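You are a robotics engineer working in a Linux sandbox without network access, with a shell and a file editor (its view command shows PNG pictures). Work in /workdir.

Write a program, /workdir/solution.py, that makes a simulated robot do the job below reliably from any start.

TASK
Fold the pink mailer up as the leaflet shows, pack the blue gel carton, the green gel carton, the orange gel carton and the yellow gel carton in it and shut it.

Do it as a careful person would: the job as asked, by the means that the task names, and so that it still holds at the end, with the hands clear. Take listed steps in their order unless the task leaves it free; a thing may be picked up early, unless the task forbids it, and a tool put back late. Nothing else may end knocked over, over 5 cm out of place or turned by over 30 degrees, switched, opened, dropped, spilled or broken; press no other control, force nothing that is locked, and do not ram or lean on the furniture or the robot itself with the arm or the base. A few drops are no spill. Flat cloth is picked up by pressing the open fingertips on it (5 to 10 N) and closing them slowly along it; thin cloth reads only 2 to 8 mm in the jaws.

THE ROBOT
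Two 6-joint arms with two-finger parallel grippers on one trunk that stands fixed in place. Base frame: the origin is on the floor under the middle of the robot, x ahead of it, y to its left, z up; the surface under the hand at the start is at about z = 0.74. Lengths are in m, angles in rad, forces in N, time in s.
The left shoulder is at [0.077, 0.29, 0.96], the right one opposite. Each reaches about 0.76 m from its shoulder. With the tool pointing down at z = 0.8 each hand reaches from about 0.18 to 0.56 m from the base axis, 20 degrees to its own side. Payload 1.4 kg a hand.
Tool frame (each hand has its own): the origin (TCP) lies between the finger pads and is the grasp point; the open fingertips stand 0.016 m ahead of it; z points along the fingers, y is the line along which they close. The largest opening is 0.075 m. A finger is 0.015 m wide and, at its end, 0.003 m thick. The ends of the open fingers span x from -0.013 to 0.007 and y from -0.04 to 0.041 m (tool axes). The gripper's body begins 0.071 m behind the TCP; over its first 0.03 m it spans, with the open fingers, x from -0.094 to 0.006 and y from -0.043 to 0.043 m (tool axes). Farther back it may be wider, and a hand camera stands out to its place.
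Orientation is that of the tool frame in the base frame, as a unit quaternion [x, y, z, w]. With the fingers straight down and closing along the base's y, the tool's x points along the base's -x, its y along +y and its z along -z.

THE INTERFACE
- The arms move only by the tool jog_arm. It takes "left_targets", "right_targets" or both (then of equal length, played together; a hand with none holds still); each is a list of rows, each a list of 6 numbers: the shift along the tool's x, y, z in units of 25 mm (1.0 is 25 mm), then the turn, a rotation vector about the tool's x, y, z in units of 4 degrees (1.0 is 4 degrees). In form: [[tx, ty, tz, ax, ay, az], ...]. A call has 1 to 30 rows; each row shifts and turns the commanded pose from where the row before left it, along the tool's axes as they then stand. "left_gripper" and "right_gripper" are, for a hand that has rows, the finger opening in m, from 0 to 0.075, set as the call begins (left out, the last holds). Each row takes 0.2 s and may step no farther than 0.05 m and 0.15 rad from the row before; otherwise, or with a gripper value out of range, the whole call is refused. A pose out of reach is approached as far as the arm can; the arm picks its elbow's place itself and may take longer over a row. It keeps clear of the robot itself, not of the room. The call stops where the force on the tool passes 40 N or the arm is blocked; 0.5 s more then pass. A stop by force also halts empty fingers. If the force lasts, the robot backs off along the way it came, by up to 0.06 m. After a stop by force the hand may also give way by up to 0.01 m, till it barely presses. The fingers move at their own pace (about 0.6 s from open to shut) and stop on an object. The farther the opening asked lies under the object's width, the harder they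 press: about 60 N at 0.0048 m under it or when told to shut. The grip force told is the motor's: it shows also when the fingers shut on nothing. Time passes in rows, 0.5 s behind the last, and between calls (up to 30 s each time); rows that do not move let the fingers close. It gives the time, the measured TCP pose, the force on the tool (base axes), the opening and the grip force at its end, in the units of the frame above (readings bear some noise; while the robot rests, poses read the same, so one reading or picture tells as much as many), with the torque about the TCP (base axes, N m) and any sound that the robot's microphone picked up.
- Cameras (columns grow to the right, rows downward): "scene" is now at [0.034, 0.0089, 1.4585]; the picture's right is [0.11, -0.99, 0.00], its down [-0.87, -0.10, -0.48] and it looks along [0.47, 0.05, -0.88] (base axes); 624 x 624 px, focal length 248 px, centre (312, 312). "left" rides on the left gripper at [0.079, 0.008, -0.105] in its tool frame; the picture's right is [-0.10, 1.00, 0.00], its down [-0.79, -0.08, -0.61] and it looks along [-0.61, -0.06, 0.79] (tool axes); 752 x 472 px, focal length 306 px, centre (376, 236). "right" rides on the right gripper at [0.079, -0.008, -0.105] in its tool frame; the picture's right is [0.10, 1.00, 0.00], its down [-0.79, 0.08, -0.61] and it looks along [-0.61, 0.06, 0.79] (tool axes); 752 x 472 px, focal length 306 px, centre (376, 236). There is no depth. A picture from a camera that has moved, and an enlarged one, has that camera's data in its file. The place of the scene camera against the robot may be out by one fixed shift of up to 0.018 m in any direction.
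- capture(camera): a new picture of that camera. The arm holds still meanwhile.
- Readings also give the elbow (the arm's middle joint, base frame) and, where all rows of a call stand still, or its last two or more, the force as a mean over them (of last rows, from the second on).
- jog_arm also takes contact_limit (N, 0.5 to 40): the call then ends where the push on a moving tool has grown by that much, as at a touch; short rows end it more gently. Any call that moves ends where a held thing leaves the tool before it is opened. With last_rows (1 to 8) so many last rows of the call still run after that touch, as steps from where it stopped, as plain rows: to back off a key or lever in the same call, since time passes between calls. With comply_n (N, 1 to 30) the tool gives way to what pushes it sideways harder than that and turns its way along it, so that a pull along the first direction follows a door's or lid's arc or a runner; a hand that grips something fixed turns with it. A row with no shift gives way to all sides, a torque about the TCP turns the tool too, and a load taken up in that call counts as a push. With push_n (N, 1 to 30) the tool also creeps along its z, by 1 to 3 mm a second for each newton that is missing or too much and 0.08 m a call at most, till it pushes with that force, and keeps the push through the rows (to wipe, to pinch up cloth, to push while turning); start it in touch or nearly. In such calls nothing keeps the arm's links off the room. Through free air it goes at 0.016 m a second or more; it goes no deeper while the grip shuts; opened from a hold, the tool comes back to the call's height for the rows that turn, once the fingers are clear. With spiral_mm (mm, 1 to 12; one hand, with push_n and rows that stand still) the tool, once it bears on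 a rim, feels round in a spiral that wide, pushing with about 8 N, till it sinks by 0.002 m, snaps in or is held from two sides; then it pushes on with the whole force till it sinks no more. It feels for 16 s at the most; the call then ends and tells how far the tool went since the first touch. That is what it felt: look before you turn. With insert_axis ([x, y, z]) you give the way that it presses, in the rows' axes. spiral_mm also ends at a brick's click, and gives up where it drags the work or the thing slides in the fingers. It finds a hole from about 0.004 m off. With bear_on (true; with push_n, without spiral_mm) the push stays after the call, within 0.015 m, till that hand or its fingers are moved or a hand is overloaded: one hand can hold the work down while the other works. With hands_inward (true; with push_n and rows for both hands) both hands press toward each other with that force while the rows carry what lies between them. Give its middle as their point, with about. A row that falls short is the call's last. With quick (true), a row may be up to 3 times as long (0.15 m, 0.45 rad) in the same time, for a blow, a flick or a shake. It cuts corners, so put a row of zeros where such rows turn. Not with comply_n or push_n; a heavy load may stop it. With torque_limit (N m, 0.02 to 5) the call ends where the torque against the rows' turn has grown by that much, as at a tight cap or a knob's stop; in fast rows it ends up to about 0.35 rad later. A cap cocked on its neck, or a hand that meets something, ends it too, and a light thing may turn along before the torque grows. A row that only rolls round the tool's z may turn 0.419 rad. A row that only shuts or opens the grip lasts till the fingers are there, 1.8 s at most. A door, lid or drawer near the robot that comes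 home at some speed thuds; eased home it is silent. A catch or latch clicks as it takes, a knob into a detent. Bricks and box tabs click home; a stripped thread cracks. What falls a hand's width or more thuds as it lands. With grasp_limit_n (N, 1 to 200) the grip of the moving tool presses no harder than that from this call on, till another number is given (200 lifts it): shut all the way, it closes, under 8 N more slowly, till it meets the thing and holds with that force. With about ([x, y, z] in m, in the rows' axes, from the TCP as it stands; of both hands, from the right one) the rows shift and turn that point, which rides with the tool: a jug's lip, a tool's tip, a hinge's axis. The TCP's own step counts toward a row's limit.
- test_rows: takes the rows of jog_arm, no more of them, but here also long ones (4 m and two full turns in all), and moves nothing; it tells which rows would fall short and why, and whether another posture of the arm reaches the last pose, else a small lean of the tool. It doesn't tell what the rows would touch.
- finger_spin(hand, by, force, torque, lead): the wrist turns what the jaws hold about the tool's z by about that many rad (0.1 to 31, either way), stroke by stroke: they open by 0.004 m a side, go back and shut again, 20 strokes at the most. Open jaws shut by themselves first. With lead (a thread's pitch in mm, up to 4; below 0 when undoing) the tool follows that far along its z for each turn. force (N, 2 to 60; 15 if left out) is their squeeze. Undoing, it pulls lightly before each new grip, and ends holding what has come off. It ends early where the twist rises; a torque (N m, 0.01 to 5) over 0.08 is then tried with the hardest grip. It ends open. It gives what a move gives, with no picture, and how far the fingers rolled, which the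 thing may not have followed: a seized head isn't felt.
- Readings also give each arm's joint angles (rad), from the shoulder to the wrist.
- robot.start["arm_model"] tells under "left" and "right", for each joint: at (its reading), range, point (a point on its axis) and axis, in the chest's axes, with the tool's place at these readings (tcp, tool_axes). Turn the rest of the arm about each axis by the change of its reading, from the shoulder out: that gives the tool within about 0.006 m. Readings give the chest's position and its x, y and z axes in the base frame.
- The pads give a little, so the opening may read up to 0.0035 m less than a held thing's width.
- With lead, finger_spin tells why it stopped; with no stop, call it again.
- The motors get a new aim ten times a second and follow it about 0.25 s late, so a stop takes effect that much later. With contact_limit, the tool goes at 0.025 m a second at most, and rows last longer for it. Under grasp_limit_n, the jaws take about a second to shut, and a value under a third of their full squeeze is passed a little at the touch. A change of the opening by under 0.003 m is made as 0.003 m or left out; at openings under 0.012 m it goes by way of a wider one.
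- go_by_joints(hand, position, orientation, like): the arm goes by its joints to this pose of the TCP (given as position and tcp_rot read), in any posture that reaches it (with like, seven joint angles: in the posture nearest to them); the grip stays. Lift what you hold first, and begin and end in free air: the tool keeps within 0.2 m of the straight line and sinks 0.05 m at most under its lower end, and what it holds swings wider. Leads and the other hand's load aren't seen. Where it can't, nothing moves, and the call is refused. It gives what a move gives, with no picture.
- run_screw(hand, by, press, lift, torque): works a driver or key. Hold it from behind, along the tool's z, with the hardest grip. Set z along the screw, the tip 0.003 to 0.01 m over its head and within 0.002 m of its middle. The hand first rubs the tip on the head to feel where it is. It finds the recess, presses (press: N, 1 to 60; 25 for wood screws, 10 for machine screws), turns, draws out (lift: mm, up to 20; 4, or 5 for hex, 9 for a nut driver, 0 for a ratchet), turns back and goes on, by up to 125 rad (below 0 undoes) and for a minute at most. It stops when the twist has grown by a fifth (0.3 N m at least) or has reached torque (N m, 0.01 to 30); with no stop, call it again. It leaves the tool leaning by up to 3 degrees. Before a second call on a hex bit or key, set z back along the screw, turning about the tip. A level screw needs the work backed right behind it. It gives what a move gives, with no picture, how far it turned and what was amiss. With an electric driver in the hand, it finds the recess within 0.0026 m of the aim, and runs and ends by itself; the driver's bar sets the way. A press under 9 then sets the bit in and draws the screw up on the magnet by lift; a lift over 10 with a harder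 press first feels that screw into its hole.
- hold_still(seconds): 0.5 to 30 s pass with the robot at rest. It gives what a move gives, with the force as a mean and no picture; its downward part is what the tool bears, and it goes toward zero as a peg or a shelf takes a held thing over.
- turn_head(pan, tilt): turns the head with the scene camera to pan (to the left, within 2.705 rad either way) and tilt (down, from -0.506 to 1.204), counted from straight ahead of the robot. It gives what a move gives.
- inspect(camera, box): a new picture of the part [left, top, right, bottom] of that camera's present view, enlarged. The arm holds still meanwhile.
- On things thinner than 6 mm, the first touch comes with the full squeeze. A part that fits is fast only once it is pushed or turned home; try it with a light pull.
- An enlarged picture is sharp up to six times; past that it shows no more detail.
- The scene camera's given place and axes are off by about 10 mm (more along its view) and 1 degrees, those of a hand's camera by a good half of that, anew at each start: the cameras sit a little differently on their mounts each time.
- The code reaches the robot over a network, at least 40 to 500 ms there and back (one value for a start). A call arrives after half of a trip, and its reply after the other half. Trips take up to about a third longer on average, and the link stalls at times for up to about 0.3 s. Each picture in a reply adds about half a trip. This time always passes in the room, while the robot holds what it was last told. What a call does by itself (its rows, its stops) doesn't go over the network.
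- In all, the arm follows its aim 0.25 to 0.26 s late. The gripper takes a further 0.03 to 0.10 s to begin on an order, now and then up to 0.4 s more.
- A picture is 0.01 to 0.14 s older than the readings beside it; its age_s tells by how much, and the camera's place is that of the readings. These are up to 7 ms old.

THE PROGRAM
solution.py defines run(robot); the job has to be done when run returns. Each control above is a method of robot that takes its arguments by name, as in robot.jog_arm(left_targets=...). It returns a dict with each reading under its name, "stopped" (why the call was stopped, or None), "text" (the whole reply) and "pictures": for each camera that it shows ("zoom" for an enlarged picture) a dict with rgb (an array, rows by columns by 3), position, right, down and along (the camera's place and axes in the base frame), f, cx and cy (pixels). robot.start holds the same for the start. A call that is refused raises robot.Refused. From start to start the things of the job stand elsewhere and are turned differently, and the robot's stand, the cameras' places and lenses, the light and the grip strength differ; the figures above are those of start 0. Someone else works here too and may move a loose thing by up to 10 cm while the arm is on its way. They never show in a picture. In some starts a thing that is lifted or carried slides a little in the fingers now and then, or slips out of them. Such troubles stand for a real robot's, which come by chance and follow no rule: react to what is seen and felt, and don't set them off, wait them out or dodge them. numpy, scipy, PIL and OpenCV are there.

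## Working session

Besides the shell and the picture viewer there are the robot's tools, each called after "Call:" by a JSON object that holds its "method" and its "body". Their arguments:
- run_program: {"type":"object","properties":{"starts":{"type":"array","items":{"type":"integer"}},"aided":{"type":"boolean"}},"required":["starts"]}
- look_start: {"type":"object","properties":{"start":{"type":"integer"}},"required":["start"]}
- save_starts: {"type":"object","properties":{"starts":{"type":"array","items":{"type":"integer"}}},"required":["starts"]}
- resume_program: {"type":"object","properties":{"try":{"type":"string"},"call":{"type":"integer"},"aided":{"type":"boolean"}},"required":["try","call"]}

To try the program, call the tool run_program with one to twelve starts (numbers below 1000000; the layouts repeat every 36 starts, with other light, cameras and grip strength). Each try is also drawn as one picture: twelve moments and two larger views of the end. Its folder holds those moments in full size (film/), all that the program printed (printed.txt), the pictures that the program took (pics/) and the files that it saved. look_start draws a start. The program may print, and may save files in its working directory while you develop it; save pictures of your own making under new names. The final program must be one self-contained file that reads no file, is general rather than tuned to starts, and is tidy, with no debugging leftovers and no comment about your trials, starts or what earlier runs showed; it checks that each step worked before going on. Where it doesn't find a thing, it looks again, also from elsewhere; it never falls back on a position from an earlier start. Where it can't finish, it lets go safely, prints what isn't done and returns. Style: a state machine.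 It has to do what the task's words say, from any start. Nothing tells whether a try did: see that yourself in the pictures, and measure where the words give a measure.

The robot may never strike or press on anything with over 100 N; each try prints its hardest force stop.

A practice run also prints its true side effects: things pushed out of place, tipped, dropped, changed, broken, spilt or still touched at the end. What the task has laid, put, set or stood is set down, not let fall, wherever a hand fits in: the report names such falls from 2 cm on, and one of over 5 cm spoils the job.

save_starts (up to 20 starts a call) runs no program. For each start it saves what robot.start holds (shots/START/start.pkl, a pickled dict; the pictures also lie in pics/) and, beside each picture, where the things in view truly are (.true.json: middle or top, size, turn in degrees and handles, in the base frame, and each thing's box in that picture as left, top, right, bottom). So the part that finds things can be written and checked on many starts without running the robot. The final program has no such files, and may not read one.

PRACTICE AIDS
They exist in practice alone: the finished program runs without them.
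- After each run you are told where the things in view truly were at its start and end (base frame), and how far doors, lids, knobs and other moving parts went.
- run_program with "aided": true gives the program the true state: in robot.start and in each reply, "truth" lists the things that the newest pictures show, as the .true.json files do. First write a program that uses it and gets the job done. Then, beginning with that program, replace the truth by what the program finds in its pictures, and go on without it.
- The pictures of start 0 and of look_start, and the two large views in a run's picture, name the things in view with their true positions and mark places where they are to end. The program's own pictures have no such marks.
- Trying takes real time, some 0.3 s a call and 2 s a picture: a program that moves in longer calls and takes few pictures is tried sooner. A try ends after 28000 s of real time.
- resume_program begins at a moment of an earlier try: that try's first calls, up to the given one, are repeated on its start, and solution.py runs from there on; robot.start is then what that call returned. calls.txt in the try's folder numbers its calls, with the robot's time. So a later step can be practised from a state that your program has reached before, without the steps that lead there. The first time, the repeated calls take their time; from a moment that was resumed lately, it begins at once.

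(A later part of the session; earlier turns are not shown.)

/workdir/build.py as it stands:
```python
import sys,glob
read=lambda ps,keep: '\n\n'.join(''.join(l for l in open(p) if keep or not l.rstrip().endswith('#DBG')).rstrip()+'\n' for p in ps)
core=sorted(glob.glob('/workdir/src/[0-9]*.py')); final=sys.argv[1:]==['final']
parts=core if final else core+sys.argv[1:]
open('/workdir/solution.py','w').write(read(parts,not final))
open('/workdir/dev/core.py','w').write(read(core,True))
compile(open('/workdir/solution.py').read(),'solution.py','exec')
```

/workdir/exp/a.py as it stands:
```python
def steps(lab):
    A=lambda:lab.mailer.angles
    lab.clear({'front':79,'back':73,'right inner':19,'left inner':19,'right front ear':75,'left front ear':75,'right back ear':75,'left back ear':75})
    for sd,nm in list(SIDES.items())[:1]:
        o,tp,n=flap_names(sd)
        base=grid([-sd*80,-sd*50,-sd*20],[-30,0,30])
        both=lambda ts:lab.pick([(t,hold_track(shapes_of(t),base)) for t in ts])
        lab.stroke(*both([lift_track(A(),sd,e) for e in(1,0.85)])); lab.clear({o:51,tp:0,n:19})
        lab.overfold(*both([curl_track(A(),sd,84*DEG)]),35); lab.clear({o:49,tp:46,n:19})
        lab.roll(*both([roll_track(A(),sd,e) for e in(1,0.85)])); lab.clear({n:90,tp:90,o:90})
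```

```bash
cd /workdir && cat src/35_tracks.py src/37_moves.py
```

```text
# ---------------------------------------------------------------- tracks
# A track is a row of stations in the mailer's frame. Each station offers the same number of tool poses (ways); the
# planner picks one way for each station, changing between neighbouring ways only.

WANTED_JOINT_ROOM, LEAST_JOINT_ROOM, MOST_STRAIN = 0.3, 0.07, 0.16


def tool_grid():
    """Orientations of a tool that points down or aslant, and for each its neighbours."""
    ways = []
    for tilt in np.arange(0, 73, 12) * DEG:
        for heading in np.linspace(0, 2 * np.pi, max(1, round(28 * np.sin(tilt))), endpoint=False):
            lean = turn(tilt * np.array([np.cos(heading), np.sin(heading), 0]))
            ways.append(lean @ about(2, np.arange(20) * np.pi / 10) @ about(1, np.pi))
    ways = np.concatenate(ways)
    quaternions = Rotation.from_matrix(ways).as_quat().astype('f4')
    nearness = abs(quaternions @ quaternions.T)
    neighbours = np.argsort(-nearness, axis=1)[:, :13]
    apart = 2 * np.arccos(np.minimum(np.take_along_axis(nearness, neighbours, 1), 1))
    return ways, neighbours, 3 * apart ** 2


GRID, GRID_NEIGHBOURS, GRID_STEP_COST = tool_grid()


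def at_origin(angles):
    return Mailer.lying(0, 0, 0, angles)


def shortfall(value, wanted, least):
    """0 from the wanted value up, 1 at the least one and infinite below it."""
    return np.where(value >= least, (np.maximum(wanted - value, 0) / (wanted - least)) ** 2, np.inf)


class Station:
    """Tool poses to choose from, the mailer's shape meanwhile and the force that the fingertips are to exert."""

    def __init__(self, mailer, tips, axes, gap=0.0, touch=True, held=(), force=None, cost=0.0, spot=TIP):
        self.mailer, self.gap, self.touch, self.force = mailer, gap, touch, force
        self.axes, self.spot = axes, np.broadcast_to(spot, (len(axes), 3))
        self.tcp = tips - axes @ TIP
        self.cost = cost + np.zeros(len(axes))
        self.allow_for([mailer], held)

    def allow_for(self, shapes, held=()):
        """Add what it costs that the hand comes near the card in any of some shapes."""
        ways = np.flatnonzero(np.isfinite(self.cost))
        room = [hand_room(shape, self.tcp[ways], self.axes[ways], self.gap, WANTED_ROOM, self.touch, held) for shape in shapes]
        self.cost[ways] += shortfall(np.min(room, axis=0), WANTED_ROOM, LEAST_ROOM)


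class Plan:
    """One arm's way along a track."""

    def __init__(self, track, side, ways, q, cost):
        self.track, self.side, self.ways, self.q, self.cost = track, side, ways, q, cost

    def balls(self):
        return np.concatenate([arm_balls(q, self.side, station.gap) for q, station in zip(self.q, self.track.stations)])


class Track:
    def __init__(self, stations, neighbours=None, step_cost=None, **facts):
        count = len(stations[0].tcp)
        self.stations, self.facts = stations, facts
        self.neighbours = np.arange(count)[:, None] if neighbours is None else neighbours
        self.step_cost = np.zeros(self.neighbours.shape) if step_cost is None else step_cost
        self.cost = self.pruned(np.array([station.cost for station in stations]))

    def pruned(self, cost):
        """The costs, with the ways ruled out that no chain through all stations uses."""
        for order in (range(len(cost)), range(len(cost) - 1, -1, -1)):
            for before, now in zip(order, order[1:]):
                cost[now][np.isinf(cost[before][self.neighbours]).all(1)] = np.inf
        return cost

    def solve(self, mailer, side, blocks=(), other=None):
        """The cheapest plan for one arm with the mailer where it lies (or, from a list, at each station), or None."""
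        cost, postures = self.cost.copy(), np.zeros(self.cost.shape + (6,))
        mailers = mailer if isinstance(mailer, list) else [mailer] * len(cost)
        for k, (station, mailer) in enumerate(zip(self.stations, mailers)):
            ways = np.flatnonzero(np.isfinite(cost[k] + (cost[k - 1][self.neighbours].min(1) if k else 0)))
            postures[k, ways] = joints_for(station.tcp[ways] @ mailer.axes.T + mailer.place * (1, 1, 0),
                                           mailer.axes @ station.axes[ways], side)
            cost[k] += shortfall(joint_room(postures[k]), WANTED_JOINT_ROOM, LEAST_JOINT_ROOM)
            if np.isinf(cost[k]).all():
                return None
        cost = self.pruned(cost)
        checked = np.zeros(cost.shape, bool)
        for breadth in (0.3, 1.0, 3.0, np.inf):
            through, ways = self.cheapest(cost)
            if ways is None or checked[np.arange(len(ways)), ways].all():
                break
            for k, station in enumerate(self.stations):
                new = np.flatnonzero(~checked[k] & (through[k] < through[k].min() + breadth))
                if len(new):
                    cost[k, new] += self.arm_cost(station, new, Scene(mailers[k], blocks, other), side, postures[k, new])
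                    checked[k, new] = True
        through, ways = self.cheapest(cost)
        if ways is None:
            return None
        return Plan(self, side, ways, postures[np.arange(len(ways)), ways], through[0].min() / len(ways))

    @staticmethod
    def arm_cost(station, ways, scene, side, q):
        """What it costs that the arm comes near things, or that the command for a push comes near its limits."""
        shape = scene.mailer.folded(station.mailer.angles)
        room = np.minimum(scene.outer_room(q, side, station.gap, WANTED_ROOM),
                          card_room(shape, link_balls(arm_chain(q, side)[0]), WANTED_ROOM).min(1))
        cost = shortfall(room, WANTED_ROOM, LEAST_ROOM)
        if station.force is not None:
            command = q + spot_rates(q, side, station.spot[ways, None]) @ (shape.axes @ station.force) / STIFFNESS
            cost += shortfall(joint_room(command), 0.1, 0.04) + shortfall(-abs(command - q).max(1), -0.07, -MOST_STRAIN)
            cost += shortfall(Scene(None).outer_room(command, side, station.gap, WANTED_ROOM), WANTED_ROOM, LEAST_ROOM)
        return cost

    def cheapest(self, cost):
        """The cost of the best chain through each way of each station, and the best chain."""
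        ahead, behind = cost.copy(), cost.copy()
        for k in range(1, len(cost)):
            behind[k] += (behind[k - 1][self.neighbours] + self.step_cost).min(1)
            ahead[-1 - k] += (ahead[-k][self.neighbours] + self.step_cost).min(1)
        if np.isinf(ahead[0]).all():
            return None, None
        ways = [ahead[0].argmin()]
        for k in range(1, len(cost)):
            near = self.neighbours[ways[-1]]
            ways.append(near[(ahead[k][near] + self.step_cost[ways[-1]]).argmin()])
        return ahead + behind - np.where(np.isinf(cost), 0, cost), np.array(ways)


def solve_pair(work, hold, mailer, side, blocks):
    """Plans for a working arm and for the other arm, which holds the mailer down; None if they don't fit together."""
    first, holder = work.solve(mailer, side, blocks), hold.solve(mailer, -side, blocks)
    if not (first and holder):
        return None
    pairs = [(first, hold.solve(mailer, -side, blocks, first.balls()))]
    if not pairs[0][1] or pairs[0][1].cost > holder.cost + 0.3:
        pairs.append((work.solve(mailer, side, blocks, holder.balls()), holder))
    return min((pair for pair in pairs if all(pair)), key=lambda pair: pair[0].cost + pair[1].cost, default=None)
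# ---------------------------------------------------------------- the tracks of the single folds

OVERFOLD = 140 * DEG
HOLD_PRESS = 18.0
CREASE = 1.3
PRY_BACK, PINCH_DEPTH = 4.0, 18.0


def kept(angle):
    """The angle that a crease springs back to from a fold."""
    return 0.64 * (angle - 10 * DEG)


def combinations(*choices):
    return [column.ravel() for column in np.meshgrid(*choices, indexing='ij')]


def tip_reach(axes, normal):
    """How far a fingertip stands out from its middle in some direction."""
    x, y, z = np.moveaxis(normal @ axes, -1, 0)
    return (5.0 * abs(x) + 1.5 * abs(y) + 1.5 * (1 + z))[..., None]


def on_outside(mailer, name, flat, axes):
    """Where the shut fingertips are when they lie at a point behind a panel and the fingers touch its face or edge.

    Also gives how far the tips then stand off the panel.
    """
    panel, balls = PANELS[name], hand_balls(0, FINE_FINGER)[:2 * len(FINE_FINGER)]
    local = np.reshape(flat, (-1, 1, 3)) + (balls[:, :3] - TIP) @ np.swapaxes(mailer.frames[name][1].T @ axes, -1, -2)
    beyond = np.maximum((local @ panel.normals.T - panel.offsets).max(-1), 0)
    radii = balls[:, 3]
    depth = np.where(beyond < radii, local[..., 2] + np.sqrt(np.maximum(radii ** 2 - beyond ** 2, 0)), 0).max(-1)
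    return mailer.point(name, flat - np.multiply.outer(depth + BOARD / 2, UP)), depth


def panel_spot(name, out, along):
    """The flat point of a panel that lies so far out from its crease and at that place along it."""
    panel = PANELS[name]
    return panel.hinge + np.multiply.outer(out, panel.outward) + np.multiply.outer(along, abs(panel.axis))


def jaw_axes(closing, pointing, sign, lean):
    """Tools that close along a line and, from pointing one way, lean about that line."""
    y = np.multiply.outer(sign, closing)
    z = np.multiply.outer(np.cos(lean), pointing) + np.multiply.outer(np.sin(lean), np.cross(closing, pointing))
    return np.stack([np.cross(y, z), y, z], -1)


def pry_press(squeeze, roll):
    """How hard the inner finger has to press; less once the rising panel keeps it from sliding."""
    return (squeeze + 2.5) * np.interp(roll, [20 * DEG, 45 * DEG], [1.0, 0.72])


def pry_track(angles, name, length, places, top, squeeze=20.0):
    """One finger presses the parent just behind the crease, the other takes the edge, and the hand rolls over."""
    mailer, panel, rest = at_origin(angles), PANELS[name], angles.get(name, 0.0)
    sign, lean, along = combinations([1, -1], np.arange(-30, 31, 7.5) * DEG, places)
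    axes = jaw_axes(panel.outward, -UP, sign, lean)
    width = length * np.cos(rest) + BOARD / 2 * np.sin(rest) + PRY_BACK
    anchor = panel_spot(name, -PRY_BACK, along) + UP * (TABLE + BOARD + 5.5 * abs(np.sin(lean))[:, None])
    held = [other for other in PANELS if name in (other, PANELS[other].parent) and other != 'lid']

    def station(roll, angle, gap, back=0.0, **more):
        rolled = turn(roll * panel.axis)
        return Station(mailer.folded({name: angle}), anchor + rolled @ (panel.outward * gap / 2 + UP * back),
                       rolled @ axes, gap, held=held, **more)

    level = -BOARD / width if rest < 5 * DEG else 0.0
    stations = [station(level, rest, width + 4, 30 + 2 * length * np.sin(rest), touch=False, cost=8 * lean ** 2),
                station(level, rest, width + 4, 3)]
    inner = np.outer(sign, (0, -width / 2, 0))
    stations += [station(roll, rest + roll - level, width, force=-UP * pry_press(squeeze, roll), spot=TIP + inner)
                 for roll in np.linspace(level, top, 6)]
    stations += [station(top, kept(rest + top), width + 4, back, touch=back < 10) for back in (2, 35)]
    return Track(stations, name=name, width=width, inner=inner, top=top, squeeze=squeeze)


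def hold_track(shapes, spots, force=HOLD_PRESS):
    """The shut fingers press the base down while the mailer goes through some shapes."""
    ways = GRID[(GRID[:, 2, 2] < -0.45) & (np.arange(len(GRID)) % 2 == 0)]
    spots = np.array(spots, float)
    axes = np.tile(ways, (len(spots), 1, 1))
    tips = np.repeat(np.c_[spots, np.full(len(spots), TABLE + BOARD)], len(ways), 0) + UP * tip_reach(axes, UP)
    press = Station(shapes[0], tips, axes, force=-UP * force)
    press.allow_for(shapes[1:])
    above = [Station(shape, tips + UP * 25, axes, touch=False) for shape in (shapes[0], shapes[-1])]
    return Track([above[0], press, above[1]])


def free_track(stations, **facts):
    return Track(stations, GRID_NEIGHBOURS, GRID_STEP_COST, **facts)


def push_station(mailer, name, spot, push=0.0, away=0.0, back=0.0):
    """The shut fingers touch the outside of a panel, or stand away from it or drawn back."""
    tips, depth = on_outside(mailer, name, spot, GRID)
    normal = mailer.way(name, UP)
    return Station(mailer, tips - away * normal - back * GRID[:, :, 2], GRID, touch=not back, force=push * normal,
                   held=[] if away else [name], cost=0.3 * shortfall(-depth, -6.0, -14.0))


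def fold_angles(first, last):
    """The angles of a crease on the way to a fold and, in three steps, back to where it then rests."""
    return np.r_[np.linspace(first, last, 2 + int((last - first) / (14 * DEG))), np.linspace(last, kept(last), 4)[1:]]


def crease_moments(name, angles, rest):
    """The moment of a panel's crease while it goes through some angles; it grows no further once the crease gives."""
    outline, panel = PANELS[name].outline, PANELS[name]
    length = np.ptp(outline[abs((outline - panel.hinge) @ panel.outward) < 0.1] @ panel.axis)
    most = np.maximum(np.maximum.accumulate(angles), rest / 0.64 + 10 * DEG)
    return CREASE * length * (angles - kept(most)) / (most - kept(most))


def ear_track(angles, name, last):
    """The shut fingers come in behind an ear, push it over and let it spring back.

    They slide down the ear as it turns inward, which keeps its wall from being pushed over.
    """
    mailer, wall, folds = at_origin(angles), PANELS[name].parent, fold_angles(angles[name], last)
    heights = np.interp(np.maximum.accumulate(folds), [70 * DEG, 130 * DEG], [34.0, 20.0])
    spots = panel_spot(name, np.full(len(folds), 52.0), PANELS[wall].outward[1] * (HALF_DEPTH + heights))
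    shapes = [mailer.folded({name: angle}) for angle in folds]
    stations = [push_station(mailer, name, spots[0], away=16.0, back=25.0), push_station(mailer, name, spots[0], away=8.0)]
    stations += [push_station(shape, name, spot, moment / 52)
                 for shape, spot, moment in zip(shapes, spots, crease_moments(name, folds, angles[name]))]
    stations.append(push_station(shapes[-1], name, spots[-1], away=10.0, back=25.0))
    if wall == 'back':
        for station in stations:
            station.allow_for([station.mailer.folded({wall: angles[wall] + sway * DEG}) for sway in (-8, 8)], [name, wall])
    return free_track(stations)


def stepping(count, steps, reach=1):
    """Neighbours and their costs for ways whose last choice, one of some steps, may change from station to station."""
    index = np.arange(count)[:, None]
    change = np.clip(index % steps + np.arange(-reach, reach + 1), 0, steps - 1) - index % steps
    return index + change, 0.02 * change ** 2


def pinch_ways(name, edges, pointing, slants, bends=(0.0,)):
    """Ways to pinch a panel by its faces, coming in over one of some edge points and bending its crease some more.

    Gives two functions of the mailer's shape: the fingertips and tools that pinch, and the stations that lead there.
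    """
    panel, edges = PANELS[name], np.c_[edges, np.zeros(len(edges))]
    sign, slant, index, bend = combinations([1, -1], slants, np.arange(len(edges)), bends)
    grip = jaw_axes(UP, pointing, sign, slant)

    def pinch(shape, depth=PINCH_DEPTH):
        origin, axes = shape.frames[name]
        bent = axes @ turn(np.multiply.outer(bend, panel.axis))
        return origin + axes @ panel.hinge + apply(bent, edges[index] + depth * grip[:, :, 2] - panel.hinge), bent @ grip

    def lead_in(lying, pinched, cost=0.0):
        axes = pinch(pinched)[1]
        tips = lying.point(name, edges[index]) + PINCH_DEPTH * axes[:, :, 2] + 12 * sign[:, None] * axes[:, :, 1]
        return [Station(lying, tips - 40 * axes[:, :, 2], axes, 42.0, touch=False),
                Station(lying, tips, axes, 42.0, cost=cost)]

    return pinch, lead_in, bend


def wall_stations(shapes, name, pinch, held, costs):
    """A pinched wall goes through some shapes; the hand presses the base on the table, which takes the crease's moment."""
    angles = np.array([shape.angles[name] for shape in shapes])
    moments = crease_moments(name, angles, 0.0)
    panel, stations = PANELS[name], []
    for shape, moment, cost in zip(shapes, moments, costs):
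        tips, axes = pinch(shape)
        press = 3 + moment / 80
        along = np.outer(np.clip(tips[:, 0], -90, 90), (1, 0, 0))
        centre = shape.point('base', panel.hinge + along - moment / press * panel.outward)
        stations.append(Station(shape, tips, axes, BOARD, held=held, force=-UP * press, cost=cost,
                                spot=TIP + apply(np.swapaxes(axes, 1, 2), centre - tips)))
    return stations + [Station(shape, *pinch(shape), 30.0, held=held),
                       Station(shape, *pinch(shape, -30.0), 30.0, touch=False)]


def front_track(angles, lead, last):
    """The fingers come down over the edge of the front wall, pinch it and fold it over."""
    mailer, edges = at_origin(angles), [(u, -LID_AT) for u in (-80, -45, 45, 80)]
    pinch, lead_in, _ = pinch_ways('front', edges, (0, 1, 0), np.arange(-60, 61, 10) * DEG)
    shapes = [mailer.folded({'front': angle}) for angle in fold_angles(angles['front'] + lead, last)]
    return Track(lead_in(mailer, shapes[0]) + wall_stations(shapes, 'front', pinch, ['front'], np.zeros(len(shapes))))


def back_track(angles, side, lead, last):
    """The fingers pinch a back ear that stands off the table, and straighten it while they fold the back wall."""
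    mailer, ear, bends = at_origin(angles), f'{SIDES[side]} back ear', np.arange(-20, 71, 10) * DEG
    edges = [(side * u, v) for u, v in ((142, 125), (151, 120), (159, 116), (167, 108), (167, 96))]
    slants = np.r_[32:60:4, 60:101:8] * DEG
    pinch, lead_in, bend = pinch_ways(ear, edges, (0, -1, 0), -side * slants, bends)
    shapes = [mailer.folded({'back': angle, ear: 0.0}) for angle in fold_angles(angles['back'] + lead, last)]
    costs = [np.where(bend > 4 * max(90 * DEG - shape.angles['back'], 0) + DEG, np.inf, 0.3 * bend ** 2)
             for shape in shapes]
    stations = lead_in(mailer, shapes[0], shortfall(-abs(bend - angles[ear]), -15 * DEG, -45 * DEG))
    stations += wall_stations(shapes, 'back', pinch, ['back', ear], costs)
    return Track(stations, *stepping(len(bend), len(bends), 2), bend=bend)


def flap_names(side):
    return [f'{SIDES[side]} {part}' for part in ('outer', 'top', 'inner')]


def flap_ways(side):
    """Upright tools that close across a side flap, their places along it and their costs."""
    sign, lean, along = combinations([1, -1], np.arange(-40, 41, 8) * DEG, [-30.0, -20.0, -10.0, 0.0, 10.0])
    return jaw_axes(np.array([side, 0.0, 0.0]), -UP, sign, lean), along, lean ** 2


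def under(mailer, name, out, along, axes):
    """Where a fingertip is when it touches the outside of a panel."""
    normal = mailer.way(name, UP)
    return mailer.point(name, panel_spot(name, out, along)) - normal * (BOARD / 2 + tip_reach(axes, normal))


def flap_shape(mailer, side, degrees):
    return mailer.folded(dict(zip(flap_names(side), np.array(degrees) * DEG)))


# Angles of the outer wall, its top and the inner wall; how far out on the last the finger lies; its push; the tool's tilt.
LIFT = [(8, 5, 28, 53, 0.8, 52), (22, 8, 32, 51, 1.6, 52), (43, 9, 34, 49, 1.8, 50), (63, 9, 35, 48, 1.9, 47),
        (79, 9, 35, 48, 2.0, 44), (88, 10, 37, 48, 2.3, 42), (76, 7, 31, 48, 1.5, 44), (63, 3, 25, 48, 0.8, 46),
        (51, 0, 19, 48, 0, 48)]
ROLL = [(60, 52, 23, 45, 0.8, 50), (67, 56, 25, 45, 1.2, 48), (77, 53, 23, 45, 0.9, 44), (88, 50, 22, 45, 0.5, 38),
        (89, 58, 26, 45, 1.2, 28), (89, 66, 31, 44, 2.2, 18), (89, 75, 36, 43, 3.1, 9), (89, 83, 42, 42, 3.9, 0),
        (89, 88, 58, 38, 4.3, 0), (90, 90, 75, 36, 4.5, 0), (90, 90, 90, 36, 4.5, 0)]
CURL_DEPTH = 6.5


def lift_track(angles, side, steepness):
    """The shut fingers go under a side flap and stand its outer wall up."""
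    names = flap_names(side)
    mailer, inner, (upright, along, cost) = at_origin(angles), names[2], flap_ways(side)
    panel, edge, stations = PANELS[inner], 61 * np.cos(angles[inner]), []
    axes = turn(-steepness * LIFT[0][-1] * DEG * panel.axis) @ upright
    for out, height in ((edge + 26, 24), (edge + 14, 4), (edge - 8, 2.5)):
        tips = panel_spot(inner, out, along) + UP * (TABLE + height + tip_reach(axes, UP))
        stations.append(Station(mailer, tips, axes, touch=height < 20, held=names if out < edge else [], cost=cost))
    for *folds, out, push, tilt in LIFT:
        shape, axes = flap_shape(mailer, side, folds), turn(-steepness * tilt * DEG * panel.axis) @ upright
        tips = under(shape, inner, out, along, axes)
        stations.append(Station(shape, tips, axes, held=names, force=push * shape.way(inner, UP)))
    return Track(stations + [Station(shape, tips + 20 * panel.outward - 20 * axes[:, :, 2], axes, touch=False)])


def curl_track(angles, side, last):
    """The fingers take a raised side flap down to its top strip, so that only the strip's outer crease can give."""
    names = outer, top, inner = flap_names(side)
    mailer, panel = at_origin(angles), PANELS[inner]
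    sign, slant, along = combinations([1, -1], np.arange(-32, 33, 8) * DEG, [-40.0, -20.0, 0.0, 20.0, 40.0])
    grip = jaw_axes(UP, -panel.outward, sign, slant)

    def pinch(shape, back=0.0):
        axes = shape.frames[inner][1] @ grip
        return shape.point(inner, panel_spot(inner, 5.5 * abs(np.sin(slant)) - CURL_DEPTH, along)) - back * axes[:, :, 2], axes

    stations = [Station(mailer, *pinch(mailer, 90.0), 28.0, touch=False, cost=4 * slant ** 2),
                Station(mailer, *pinch(mailer), 28.0, held=names)]
    folds = fold_angles(angles[top] + angles[inner] - 8 * DEG, last)
    for angle, moment in zip(folds, crease_moments(top, folds, angles[top])):
        shape = mailer.folded({outer: angles[outer] - 0.12 * (angle - folds[0]), top: angle, inner: 8 * DEG})
        stations.append(Station(shape, *pinch(shape), BOARD, held=names, force=-1.3 * moment / WALL * shape.way(outer, UP)))
    return Track(stations + [Station(shape, *pinch(shape), 20.0, held=names),
                             Station(shape, *pinch(shape, 90.0), 20.0, touch=False)])


def roll_track(angles, side, steepness):
    """One finger stands the outer wall up; the other rolls the curled flap over the ears and down inside."""
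    names = outer, top, inner = flap_names(side)
    mailer, panel, (upright, along, cost) = at_origin(angles), PANELS[inner], flap_ways(side)
    held = names + [f'{SIDES[side]} {wall} ear' for wall in ('front', 'back')]
    rest = [angles[name] / DEG for name in names]
    stations = []
    for *folds, out, push, tilt in [(*rest, 45, 0.0, 50)] + ROLL:
        shape = flap_shape(mailer, side, folds)
        tilted = turn(-tilt * DEG * np.interp(folds[0], [60, 88], [steepness, 1]) * panel.axis)
        axes, across, normal = tilted @ upright, tilted @ panel.outward, shape.way(outer, UP)
        tips, gap, prop = under(shape, inner, out, along, axes), 56.0, 0.0
        if folds[0] > 65:
            gap = (BOARD / 2 + (tips.mean(0) - shape.point(outer, PANELS[outer].hinge)) @ normal) / -(across @ normal)
            prop = max(5.2 * (folds[0] - 51) - push * (out + WALL * np.cos(sum(folds[1:]) * DEG)), 0) / 56
        tips = tips + across * gap / 2
        if not stations:
            away = -shape.way(inner, UP)
            stations = [Station(shape, tips + 15 * away - 30 * axes[:, :, 2], axes, gap, touch=False, cost=cost),
                        Station(shape, tips + 8 * away, axes, gap)]
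        stations.append(Station(shape, tips, axes, gap, held=held, force=push * shape.way(inner, UP) + prop * normal))
    return Track(stations + [Station(shape, tips + UP * up, axes, 30.0, touch=up == 0, held=held) for up in (0, 60)])


def drag_track(angles, count):
    """The fingers come down over the standing front wall and keep hold of it for some stations."""
    mailer, edges = at_origin(angles), [(u, -LID_AT) for u in (-70, -40, 40, 70)]
    pinch = pinch_ways('front', edges, (0, 1, 0), np.arange(-50, 51, 10) * DEG)[0]
    ends = [Station(mailer, *pinch(mailer, -25.0), 30.0, touch=False), Station(mailer, *pinch(mailer), 30.0, held=['front'])]
    return Track(ends + [Station(mailer, *pinch(mailer), BOARD, held=['front'])] * count + ends[::-1])
```

```bash
cd /workdir && cat src/40_motion.py src/60_hands.py; cat dev/mock.py
```

```text
# ---------------------------------------------------------------- moving the arms

NOMINAL_MOUNT = {1: ((79.0, 7.6, -105.2), (-28.45, -31.36, 91.84)), -1: ((79.0, -8.0, -104.2), (-30.55, -27.71, 81.17))}
FLEX_PER_NM = np.array([0, 0, 0, 0.6, 0.6, 0.6]) * DEG
MOST_BIAS = np.array([0.06, 0.06, 0.06, 0.12, 0.12, 0.08])
STICTION = np.array([0.26, 0.70, 0.44, 0.41, 0.44, 0.40]) * DEG


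class Arm:
    """One arm. Postures are true joint angles: the readings corrected by what its camera has shown."""

    def __init__(self, name, side):
        self.name, self.side = name, side
        self.offsets = np.zeros(6)
        place, rotation = NOMINAL_MOUNT[side]
        self.mount = np.array(place), turn(np.array(rotation) * DEG)
        self.reading = self.command = self.aim = None
        self.gap = self.opening = 75.0
        self.lean, self.bias = np.zeros(6), np.zeros(6)
        self.adrift = True

    def read(self, reply):
        angles = reply[self.name + '_joint angles']
        self.reading = np.array([-self.side * angles[0], angles[1], angles[3], angles[4],
                                 self.side * (angles[5] - np.pi / 2), -self.side * angles[6]])
        self.gap = 1000 * reply[self.name + '_finger_gap']

    def true(self, reading):
        return reading + self.offsets - FLEX_PER_NM * gravity_load(reading)

    def as_read(self, q):
        return q - self.offsets + FLEX_PER_NM * gravity_load(q)

    @property
    def q(self):
        return self.true(self.reading)

    @property
    def pose(self):
        return tool_pose(self.q, self.side)

    def point(self, spot=TIP):
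        tcp, axes = self.pose
        return tcp + axes @ spot

    def posture(self, point, axes, spot=TIP):
        """The posture that brings a spot of the tool to a point."""
        return joints_for(point - apply(axes, spot), axes, self.side)

    def balls(self):
        return arm_balls(self.q, self.side, self.gap)

    def commands(self, path, force=None, spot=TIP):
        """Commands that take the soft, sticking joints along a path while a spot of the tool pushes with a force."""
        leans = []
        for step in np.diff(np.vstack([self.aim, path]), axis=0):
            self.lean = np.clip(self.lean + step / (0.08 * DEG), -1, 1)
            leans.append(self.lean)
        self.aim = path[-1]
        commands = self.as_read(path) + STICTION * np.array(leans) + self.bias
        if force is not None:
            rates = spot_rates(path, self.side, np.reshape(spot, (-1, 1, 3)))
            commands = commands + apply(rates, np.asarray(force, float)) / STIFFNESS
        return commands

    def correct(self):
        """Push harder toward where the arm is meant to be, up to a limit."""
        error = self.aim - self.q
        self.bias = np.clip(self.bias + error - np.clip(error, -0.1 * DEG, 0.1 * DEG), -MOST_BIAS, MOST_BIAS)

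    def rows_to(self, commands):
        """Rows of jog_arm that lead from the present command through the given ones."""
        places, axes = tool_pose(np.vstack([self.command, commands]), self.side)
        back = np.swapaxes(axes[:-1], 1, 2)
        return np.c_[apply(back, np.diff(places, axis=0)) / 25, turn_vector(back @ axes[1:]) / (4 * DEG)].tolist()


class Body:
    """Both arms and the link to the robot."""

    def __init__(self, robot):
        self.robot = robot
        self.arms = self.left, self.right = Arm('left', 1), Arm('right', -1)
        self.log = []
        self.take(robot.start)
        for arm in self.arms:
            arm.command, arm.aim = arm.reading, arm.q

    def other(self, arm):
        return self.arms[arm is self.left]

    def take(self, reply):
        self.reply = reply
        for arm in self.arms:
            arm.read(reply)
            self.log.append((arm.name, arm.command, arm.reading, reply['t'], reply.get('stopped')))

    def anchor(self, arm, reading):
        """Give the arm an absolute command, so that the rows start from a known pose."""
        tcp, axes = tool_pose(reading, arm.side)
        arm.command, arm.adrift = reading, False
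        self.take(self.robot.go_by_joints(hand=arm.name, position=(tcp / 1000).tolist(),
                                          orientation=Rotation.from_matrix(axes).as_quat().tolist()))
        arm.aim = arm.true(reading)

    def move(self, arm, path, force=None, spot=TIP, **options):
        self.send({arm: arm.commands(np.atleast_2d(path), force, spot)}, **options)

    def wait(self, seconds):
        self.take(self.robot.hold_still(seconds=seconds))

    def settle(self, arm, tolerance=0.7):
        """Nudge a free arm until its readings are where it is meant to be."""
        for _ in range(4):
            error = arm.aim - arm.q
            if np.linalg.norm(error * JOINT_REACH) < 1.5 * tolerance:
                break
            wrong = abs(error * JOINT_REACH) > tolerance / 2
            lean = np.where(wrong, np.sign(error), arm.lean)
            step = wrong * error + 0.85 * STICTION * (lean - arm.lean)
            arm.lean = lean
            self.send({arm: np.array([arm.command + step] * 2)})

    def send(self, commands, **options):
        """Play joint commands (one a row) for one or both arms."""
        count = max(map(len, commands.values()))
        commands = {arm: rows[np.minimum(np.arange(count), len(rows) - 1)] for arm, rows in commands.items()}
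        sizes = np.max([np.linalg.norm(np.reshape(arm.rows_to(rows), (-1, 2, 3)), axis=2).max(1)
                        for arm, rows in commands.items()], axis=0)
        clock = np.r_[0, np.cumsum(np.floor(sizes / 1.8) + 1)]
        ticks = np.arange(1, clock[-1] + 1)
        commands = {arm: np.stack([np.interp(ticks, clock, column) for column in np.vstack([arm.command, rows]).T], 1)
                    for arm, rows in commands.items()}
        for first in range(0, len(ticks), 30):
            call = dict(options)
            for arm, rows in commands.items():
                part = rows[first:first + 30]
                call[arm.name + '_targets'] = arm.rows_to(part)
                call[arm.name + '_gripper'] = arm.opening / 1000
                arm.command = part[-1]
            self.take(self.robot.jog_arm(**call))
            if self.reply['stopped'] or 'short by' in self.reply['text']:
                for arm in commands:
                    arm.command, arm.aim, arm.adrift = arm.reading, arm.q, True
                raise Trouble(f"the arm was stopped: {self.reply['stopped'] or self.reply['text']}")


def timed(path, scene, side, gap):
    """Postures along a path, one for each row; the rows are the shorter, the nearer the arm is to something."""
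    fine = np.vstack([path[0]] + [joint_line(a, b, 5.0) for a, b in zip(path, path[1:])])
    step = np.clip(0.5 * minimum_filter1d(scene.room(fine[1:], side, gap, 80.0), 15), 9.0, 40.0)
    places, axes = tool_pose(fine, side)
    turns = np.linalg.norm(turn_vector(np.swapaxes(axes[:-1], 1, 2) @ axes[1:]), axis=1)
    cost = np.maximum(np.linalg.norm(np.diff(places, axis=0), axis=1) / step, turns / np.minimum(0.11, step / 150))
    clock = np.r_[0, np.cumsum(cost + 1e-9)]
    ticks = np.linspace(0, clock[-1], int(clock[-1]) + 2)[1:]
    return np.stack([np.interp(ticks, clock, column) for column in fine.T], 1)


def straight(corners, side, step, turn_step=3 * DEG):
    """Postures, one for each row, that take the fingertips along straight lines through some postures.

    Also gives for each how many corners lie behind it.
    """
    tcp, axes = tool_pose(np.asarray(corners), side)
    tips, turns = tcp + axes @ TIP, turn_vector(np.swapaxes(axes[:-1], 1, 2) @ axes[1:])
    rows = np.maximum(np.linalg.norm(np.diff(tips, axis=0), axis=1) / step, np.linalg.norm(turns, axis=1) / turn_step)
    clock = np.r_[0, np.cumsum(rows + 1e-6)]
    progress = np.interp(np.linspace(0, clock[-1], int(clock[-1]) + 2)[1:], clock, np.arange(len(tips)))
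    k = np.minimum(progress.astype(int), len(turns) - 1)
    share = (progress - k)[:, None]
    axes = axes[k] @ turn(turns[k] * share)
    path = joints_for(tips[k] + share * (tips[k + 1] - tips[k]) - axes @ TIP, axes, side)
    return np.where(np.isnan(path), np.asarray(corners)[k + 1], path), progress


def between(values, progress):
    values = np.asarray(values, float)
    return np.stack([np.interp(progress, np.arange(len(values)), column) for column in values.T], -1)
# ---------------------------------------------------------------- carrying out the tracks

PARKED = np.array([1.2, 0.1, 1.7, 1.3, 0.0, 0.0])


class Hands:
    """Takes the arms along their plans."""

    def __init__(self, body):
        self.body, self.mailer, self.blocks = body, None, []

    def arm(self, plan):
        return self.body.arms[plan.side < 0]

    def go(self, arm, q, load=None, room=32.0):
        scene = Scene(self.mailer, self.blocks, self.body.other(arm).balls(), load)
        self.body.move(arm, timed(find_path(scene, arm.side, arm.opening, arm.aim, q, room), scene, arm.side, arm.opening))

    def park(self, arm):
        parked = PARKED * (arm.side, 1, 1, 1, 1, 1)
        if abs(arm.aim - parked).max() > 0.05:
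            self.go(arm, parked)

    def slide(self, arm, corners, step=8.0, **options):
        """Take the fingertips along straight lines from where they are through some postures."""
        self.body.move(arm, straight([arm.aim, *corners], arm.side, step)[0], **options)

    def stay(self, arm, rows, force=None, spot=TIP, **options):
        self.body.move(arm, [arm.aim] * rows, force, spot, **options)

    def draw_back(self, arm, distance):
        tcp, axes = tool_pose(arm.aim, arm.side)
        q = joints_for(tcp - distance * axes[:, 2], axes, arm.side)
        self.slide(arm, [q if joint_room(q) > 0 else joints_for(tcp + distance * UP, axes, arm.side)])

    def reach(self, plan):
        """Bring an arm to the second station of its plan."""
        arm = self.arm(plan)
        arm.opening = plan.track.stations[0].gap
        self.go(arm, plan.q[0])
        self.slide(arm, plan.q[1:2], grasp_limit_n=200)
        self.body.settle(arm)
        return arm

    def pry(self, plan):
        """Lift a flat panel by its edge far enough to leave it standing off the table."""
        arm, body, facts = self.reach(plan), self.body, plan.track.facts
        panel, width, inner = PANELS[facts['name']], facts['width'], facts['inner'][plan.ways[0]]
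        tcp, axes = tool_pose(plan.q[2], arm.side)
        rolls = np.arange(0, facts['top'] + BOARD / width, 1.5 * DEG)
        path = arm.posture(tcp + axes @ (TIP + inner),
                           turn(np.multiply.outer(rolls, self.mailer.way(panel.parent, panel.axis))) @ axes, TIP + inner)
        presses = np.outer(pry_press(facts['squeeze'], rolls), -UP)
        press = presses[0]
        body.move(arm, [plan.q[2]] * 3, press / 4, TIP - 0.3 * inner)
        arm.opening = width - 1
        self.stay(arm, 2, press / 4, TIP - 0.3 * inner)
        self.stay(arm, 4, np.outer([0.4, 0.7, 1, 1], press), TIP + 0.2 * inner)
        arm.opening = width - 16
        self.stay(arm, 4, press, TIP + 0.2 * inner, grasp_limit_n=facts['squeeze'])
        self.stay(arm, 3, press, TIP + np.outer([0.5, 0.8, 1], inner))
        self.note('shut', arm)  #DBG
        for part in np.array_split(np.arange(len(path)), 3):
            if arm.gap > arm.opening + 0.8:
                body.move(arm, path[part], presses[part], TIP + inner)
                press = presses[part[-1]]
                self.note('roll', arm)  #DBG
        if arm.gap > arm.opening + 0.8:
            body.wait(6)
        self.stay(arm, 5, np.outer([0.8, 0.6, 0.4, 0.2, 0.1], press), TIP + inner)
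        arm.opening = min(arm.gap + 6, 75.0)
        self.stay(arm, 2)
        self.draw_back(arm, 35.0)
        self.note('off', arm)  #DBG

    def pushes(self, plan, first, last, step=4.0):
        """Postures, forces and their spots for the rows from one station of a plan to another."""
        stations, ways = plan.track.stations[first:last + 1], plan.ways[first:last + 1]
        path, progress = straight(plan.q[np.r_[first:last + 1, last]], plan.side, step, step * 0.6 * DEG)
        forces = [np.zeros(3) if station.force is None else self.mailer.axes @ station.force for station in stations]
        return path, between(forces, progress), between([s.spot[way] for s, way in zip(stations, ways)], progress)

    def follow(self, plan, first, last, **options):
        self.body.move(self.arm(plan), *self.pushes(plan, first, last), **options)
        self.note('at %d' % last, self.arm(plan))  #DBG

    def steer(self, plan, first, last, rows=5):
        """Follow stations in short moves, and after each make up for what the card has pushed the arm aside."""
        arm, (path, forces, spots) = self.arm(plan), self.pushes(plan, first, last)
        start, end = (plan.track.stations[k].gap for k in (first, last))
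        count = min(len(path), max(1 + len(path) // (rows + 1), int(abs(end - start) / 5)))
        for part in np.array_split(np.arange(len(path)), count):
            gap = start + (end - start) * (part.mean() + 1) / len(path)
            arm.opening = 0.0 if gap < 6 else max(gap, 12.5)
            self.body.move(arm, path[part], forces[part], spots[part])
            arm.correct()
        self.note('at %d' % last, arm)  #DBG

    def relax(self, arm):
        for share in (0.5, 0.0):
            arm.bias = share * arm.bias
            self.stay(arm, 1)

    def pinch(self, arm, q, force=200):
        """Shut the fingers on a panel while going to a posture."""
        arm.opening = 0.0
        self.body.move(arm, np.r_[np.linspace(arm.aim, q, 4)[1:], [q] * 3], grasp_limit_n=force)
        self.note('pinch', arm)  #DBG
        if not 0.3 * BOARD < arm.gap < 3 * BOARD:
            raise Trouble('the fingers missed the card')

    def overfold(self, plan, holder=None, force=200):
        """Pinch a wall and fold it far over, wait till its crease has given, bring it back and let go."""
        if holder:
            self.hold(holder)
        arm, top = self.reach(plan), len(plan.q) - 6
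        self.pinch(arm, plan.q[2], force)
        for k in range(2, top, 2):
            self.follow(plan, k, min(k + 2, top))
        self.body.wait(9)
        self.note('held', arm, True)  #DBG
        self.follow(plan, top, top + 4)
        arm.opening = plan.track.stations[-1].gap
        self.stay(arm, 2)
        self.slide(arm, plan.q[-1:])
        self.note('off', arm)  #DBG
        if holder:
            self.unhold(holder)

    def hold(self, plan):
        """Press the base down with the shut fingers."""
        arm = self.reach(plan)
        self.stay(arm, 6, np.outer([0.15, 0.3, 0.5, 0.75, 1, 1], plan.track.stations[1].force))
        self.note('hold', arm)  #DBG

    def unhold(self, plan):
        arm = self.arm(plan)
        self.stay(arm, 5, np.outer([0.75, 0.5, 0.3, 0.15, 0], plan.track.stations[1].force))
        self.slide(arm, plan.q[2:])

    def stroke(self, plan, holder):
        """Push a panel far over with the fingertips and wait till its crease has given."""
        self.hold(holder)
        arm, top = self.reach(plan), len(plan.q) - 5
        for k in range(1, top, 3):
            self.steer(plan, k, min(k + 3, top))
        for _ in range(3):
            self.body.wait(2)
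            arm.correct()
            self.stay(arm, 1, *[part[-1] for part in self.pushes(plan, top, top)[1:]])
        self.note('held', arm, True)  #DBG
        self.steer(plan, top, top + 3)
        self.relax(arm)
        self.slide(arm, plan.q[-1:])
        self.unhold(holder)

    def roll(self, plan, holder):
        """Roll a side flap over the ears and squeeze the double wall till its tabs have clicked."""
        self.hold(holder)
        arm, stations = self.reach(plan), plan.track.stations
        for k in range(1, len(stations) - 3):
            self.steer(plan, k, k + 1)
            if np.linalg.norm(arm.pose[0] - tool_pose(arm.aim, arm.side)[0]) > 15:
                raise Trouble('the side wall is stuck')
        arm.opening = 0.0
        self.stay(arm, 3)
        self.note('squeezed', arm, True)  #DBG
        self.relax(arm)
        self.body.wait(3)
        self.note('waited', arm, True)  #DBG
        arm.opening = stations[-1].gap
        self.stay(arm, 2)
        self.note('open', arm, True)  #DBG
        self.slide(arm, plan.q[-1:])
        self.unhold(holder)

    def drag(self, plan, end):
        """Take the mailer by its front wall and slide it over the table."""
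        arm = self.reach(plan)
        self.pinch(arm, plan.q[2])
        self.slide(arm, plan.q[3:-2], 6.0)
        self.body.settle(arm)
        self.mailer, arm.opening = end, plan.track.stations[-1].gap
        self.stay(arm, 2)
        self.note('dragged', arm)  #DBG
        self.slide(arm, plan.q[-1:])
"""dry run of solution.py against an ideal arm with no physics"""
import sys,pickle,runpy,copy,time,os; sys.path.insert(0,'/workdir/dev')
import json
from core import *
class Refused(Exception): pass
class Mock:
    Refused=Refused
    def __init__(s,n):
        s.start=pickle.load(open(f'/workdir/shots/{n}/start.pkl','rb'))
        s.start['truth']=json.load(open(f'/workdir/shots/{n}/pics/000_scene.true.json'))['things']
        s.pose={h:[np.array(s.start[h+'_position'])*1000,Rotation.from_quat(s.start[h+'_tcp_rot']).as_matrix()] for h in('left','right')}
        s.q={h:joints_for(*s.pose[h],sd) for h,sd in(('left',1),('right',-1))}; s.gap={'left':.075,'right':.075}; s.t=0; s.calls=0
    def reply(s):
        r=dict(s.start); r.update(t=s.t,stopped=None,text=''); s.calls+=1
        for h,sd in(('left',1),('right',-1)):
            q=joints_for(*s.pose[h],sd); q=s.q[h]=np.clip(s.q[h],q-STICTION,q+STICTION); r[h+'_joint angles']=[-sd*q[0],q[1],0,q[2],q[3],np.pi/2+sd*q[4],-sd*q[5]]; r[h+'_finger_gap']=s.gap[h]
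        return r
    def jog_arm(s,**k):
        for h,sd in(('left',1),('right',-1)):
            rows=k.get(h+'_targets') or []
            assert len(rows)<=30
            for r in np.array(rows):
                assert np.linalg.norm(r[:3])*25<=50 and np.linalg.norm(r[3:])*4*DEG<=0.15,r
                p,R=s.pose[h]; s.pose[h]=[p+R@r[:3]*25,R@turn(r[3:]*4*DEG)]
                q=joints_for(*s.pose[h],sd); s.q[h]=np.clip(s.q[h],q-STICTION,q+STICTION); assert joint_room(q)>-0.002 or (q[2]>0.26 and joint_room(np.r_[q[:2],1,q[3:]])>-0.002),(h,q)
            if h+'_gripper' in k: s.gap[h]=k[h+'_gripper'] or 0.0027; assert 0<=s.gap[h]<=0.075
        s.t+=0.7+0.2*max(len(k.get(h+'_targets') or []) for h in s.gap); return s.reply()
    def go_by_joints(s,hand,position,orientation,like=None):
        s.pose[hand]=[np.array(position)*1000,Rotation.from_quat(orientation).as_matrix()]; return s.reply()
    def hold_still(s,seconds): s.t+=seconds; return s.reply()
    def turn_head(s,**k): return s.reply()
    def capture(s,camera): return dict(pictures={camera:s.start['pictures'][camera]},truth=s.start['truth'])
    def inspect(s,camera,box): return dict(pictures={'zoom':s.start['pictures'][camera]},truth=s.start['truth'])
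if len(sys.argv)>2 and sys.argv[-1][0]=="@":
    POSE=[float(x) for x in sys.argv.pop()[1:].split(",")]; _i=Mock.__init__
    def _init(s,n):
        _i(s,n); s.start["truth"]=[t for t in s.start["truth"] if "pivot" not in t]
        for t in s.start["truth"]:
            if t["name"]=="pink mailer": t["centre"]=[POSE[0]/1000,POSE[1]/1000,.741]; t["yaw"]=POSE[2]-90
    Mock.__init__=_init
if __name__=='__main__':
    os.makedirs('/tmp/mock',exist_ok=True); os.chdir('/tmp/mock')
    for n in sys.argv[1:]:
        t=time.time(); r=Mock(int(n)); runpy.run_path('/workdir/solution.py')['run'](r); print('start',n,'sim',round(r.t),'calls',r.calls,'cpu',round(time.time()-t,1))
```

```bash
cd /workdir && sed -i 's/sd,84\*DEG/sd,76*DEG/; s/tp:46/tp:42/' exp/a.py && python3 build.py exp/common.py exp/a.py && python3 dev/mock.py 7 @380,0,0 | tail -40
```

```text
plan right cost 0.00 tip [227.8 -30.    2.9] z [-7.9  0.  -6.2] x [ -0. -10.  -0.]
plan left cost 0.00 tip [-80.  -30.    3.5] z [ 3.1 -2.7 -9.1] x [-9.5 -0.4 -3.1]
 hold    l t20 gap 2.7 lag -16 -6 -37 rot 0 3 -1 F -0 -0 -4 |  | moved 0 0 -0 0
 at 4    r t34 gap 2.7 lag -2 -0 2 rot -0 0 0 F -1 -0 -0 |  | moved 0 0 -0 0
 at 7    r t44 gap 2.7 lag 1 -0 -2 rot 0 -0 0 F -1 0 -1 |  | moved 0 0 -0 0
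 at 8    r t46 gap 2.7 lag 1 -1 -2 rot -0 -0 0 F -1 0 -1 |  | moved 0 0 -0 0
 held    r t55 gap 2.7 lag 0 -0 -2 rot -0 -0 0 F -1 0 -0 |  | moved 0 0 -0 0
 at 11   r t63 gap 2.7 lag 2 1 -0 rot 0 -0 -0 F 1 -0 1 |  | moved 0 0 -0 0
seen [380.   0.] lid 0.0 front=79 back=73 RfrontE=75 RbackE=75 Router=51 Rinner=19 LfrontE=75 LbackE=75 Linner=19 guessed ['right outer', 'right top', 'right inner'] t 82.00000000000003
plan right cost 0.00 tip [148.9 -40.   48.9] z [-3.4 -0.  -9.4] x [  0. -10.   0.]
plan left cost 0.00 tip [-80.  -30.    3.5] z [ 3.1 -2.7 -9.1] x [-9.5 -0.4 -3.1]
 hold    l t94 gap 2.7 lag -16 -6 -37 rot 0 3 -1 F -0 -0 -4 |  | moved 0 0 -0 0
 pinch   r t103 gap 2.7 lag 0 -0 -1 rot -0 -0 0 F -0 -0 -1 |  | moved 0 0 -0 0
 at 4    r t106 gap 2.7 lag 15 -5 -4 rot -1 -3 0 F 0 -0 0 |  | moved 0 0 -0 0
 at 6    r t109 gap 2.7 lag 10 -2 -3 rot -1 -2 0 F -0 0 1 |  | moved 0 0 -0 0
 at 7    r t110 gap 2.7 lag 7 -0 -4 rot -0 -1 -0 F -0 0 1 |  | moved 0 0 -0 0
 held    r t119 gap 2.7 lag 7 -0 -4 rot -0 -1 -0 F -0 0 1 |  | moved 0 0 -0 0
 at 11   r t123 gap 2.7 lag 0 -0 0 rot -0 -0 0 F -0 0 -0 |  | moved 0 0 -0 0
 off     r t127 gap 20.0 lag 0 -0 0 rot -0 -0 0 F -1 0 3 |  | moved 0 0 -0 0
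seen [380.   0.] lid 0.0 front=79 back=73 RfrontE=75 RbackE=75 Router=49 Rtop=42 Rinner=19 LfrontE=75 LbackE=75 Linner=19 guessed ['right outer', 'right top', 'right inner'] t 142.8
plan right cost 0.00 tip [156.7 -30.   76.8] z [-7.7  0.  -6.4] x [ -0. -10.  -0.]
plan left cost 0.00 tip [-80.  -30.    3.5] z [ 3.1 -2.7 -9.1] x [-9.5 -0.4 -3.1]
 hold    l t155 gap 2.7 lag -16 -6 -37 rot 0 3 -1 F -0 -0 -4 |  | moved 0 0 -0 0
 at 2    r t162 gap 56.0 lag 0 -0 -0 rot -0 -0 0 F -2 0 -1 |  | moved 0 0 -0 0
 at 3    r t165 gap 56.0 lag -0 -0 -1 rot -0 -0 0 F -1 0 -1 |  | moved 0 0 -0 0
 at 4    r t166 gap 55.8 lag -1 -1 -1 rot -0 -0 0 F -1 0 -1 |  | moved 0 0 -0 0
 at 5    r t168 gap 56.6 lag -4 -0 2 rot 0 1 0 F -0 -0 -0 |  | moved 0 0 -0 0
 at 6    r t169 gap 58.1 lag -6 1 4 rot 0 1 0 F -0 -0 -0 |  | moved 0 0 -0 0
 at 7    r t171 gap 58.0 lag 1 1 -1 rot 0 -0 -0 F -0 -0 -1 |  | moved 0 0 -0 0
 at 8    r t173 gap 55.7 lag 4 0 -4 rot -0 -1 -0 F -0 -0 -1 |  | moved 0 0 -0 0
 at 9    r t174 gap 52.2 lag 3 -0 -3 rot -0 -1 -0 F 0 -0 -1 |  | moved 0 0 -0 0
 at 10   r t176 gap 48.0 lag 2 0 -2 rot -0 -0 -0 F 0 -0 -0 |  | moved 0 0 -0 0
 at 11   r t178 gap 34.4 lag 0 1 1 rot 0 -0 -0 F 0 -0 -2 |  | moved 0 0 -0 0
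 at 12   r t179 gap 22.5 lag -0 2 2 rot 0 0 -0 F -0 -0 -2 |  | moved 0 0 -0 0
 at 13   r t180 gap 15.1 lag 0 1 2 rot 0 -0 -0 F -0 0 -0 |  | moved 0 0 -0 0
 squeezedr t182 gap 2.7 lag 4 0 1 rot -0 -0 0 F 1 0 -0 |  | moved 0 0 -0 0
 waited  r t187 gap 2.7 lag 3 2 1 rot 0 -0 0 F -0 0 -1 |  | moved 0 0 -0 0
 open    r t188 gap 30.0 lag 3 2 1 rot 0 -0 0 F -0 0 -1 |  | moved 0 0 -0 0
seen [380.   0.] lid 0.0 front=79 back=73 RfrontE=75 RbackE=75 Router=90 Rtop=90 Rinner=90 LfrontE=75 LbackE=75 Linner=19 guessed ['right inner', 'right top', 'right outer'] t 210.6
start 7 sim 211 calls 93 cpu 3.8
```

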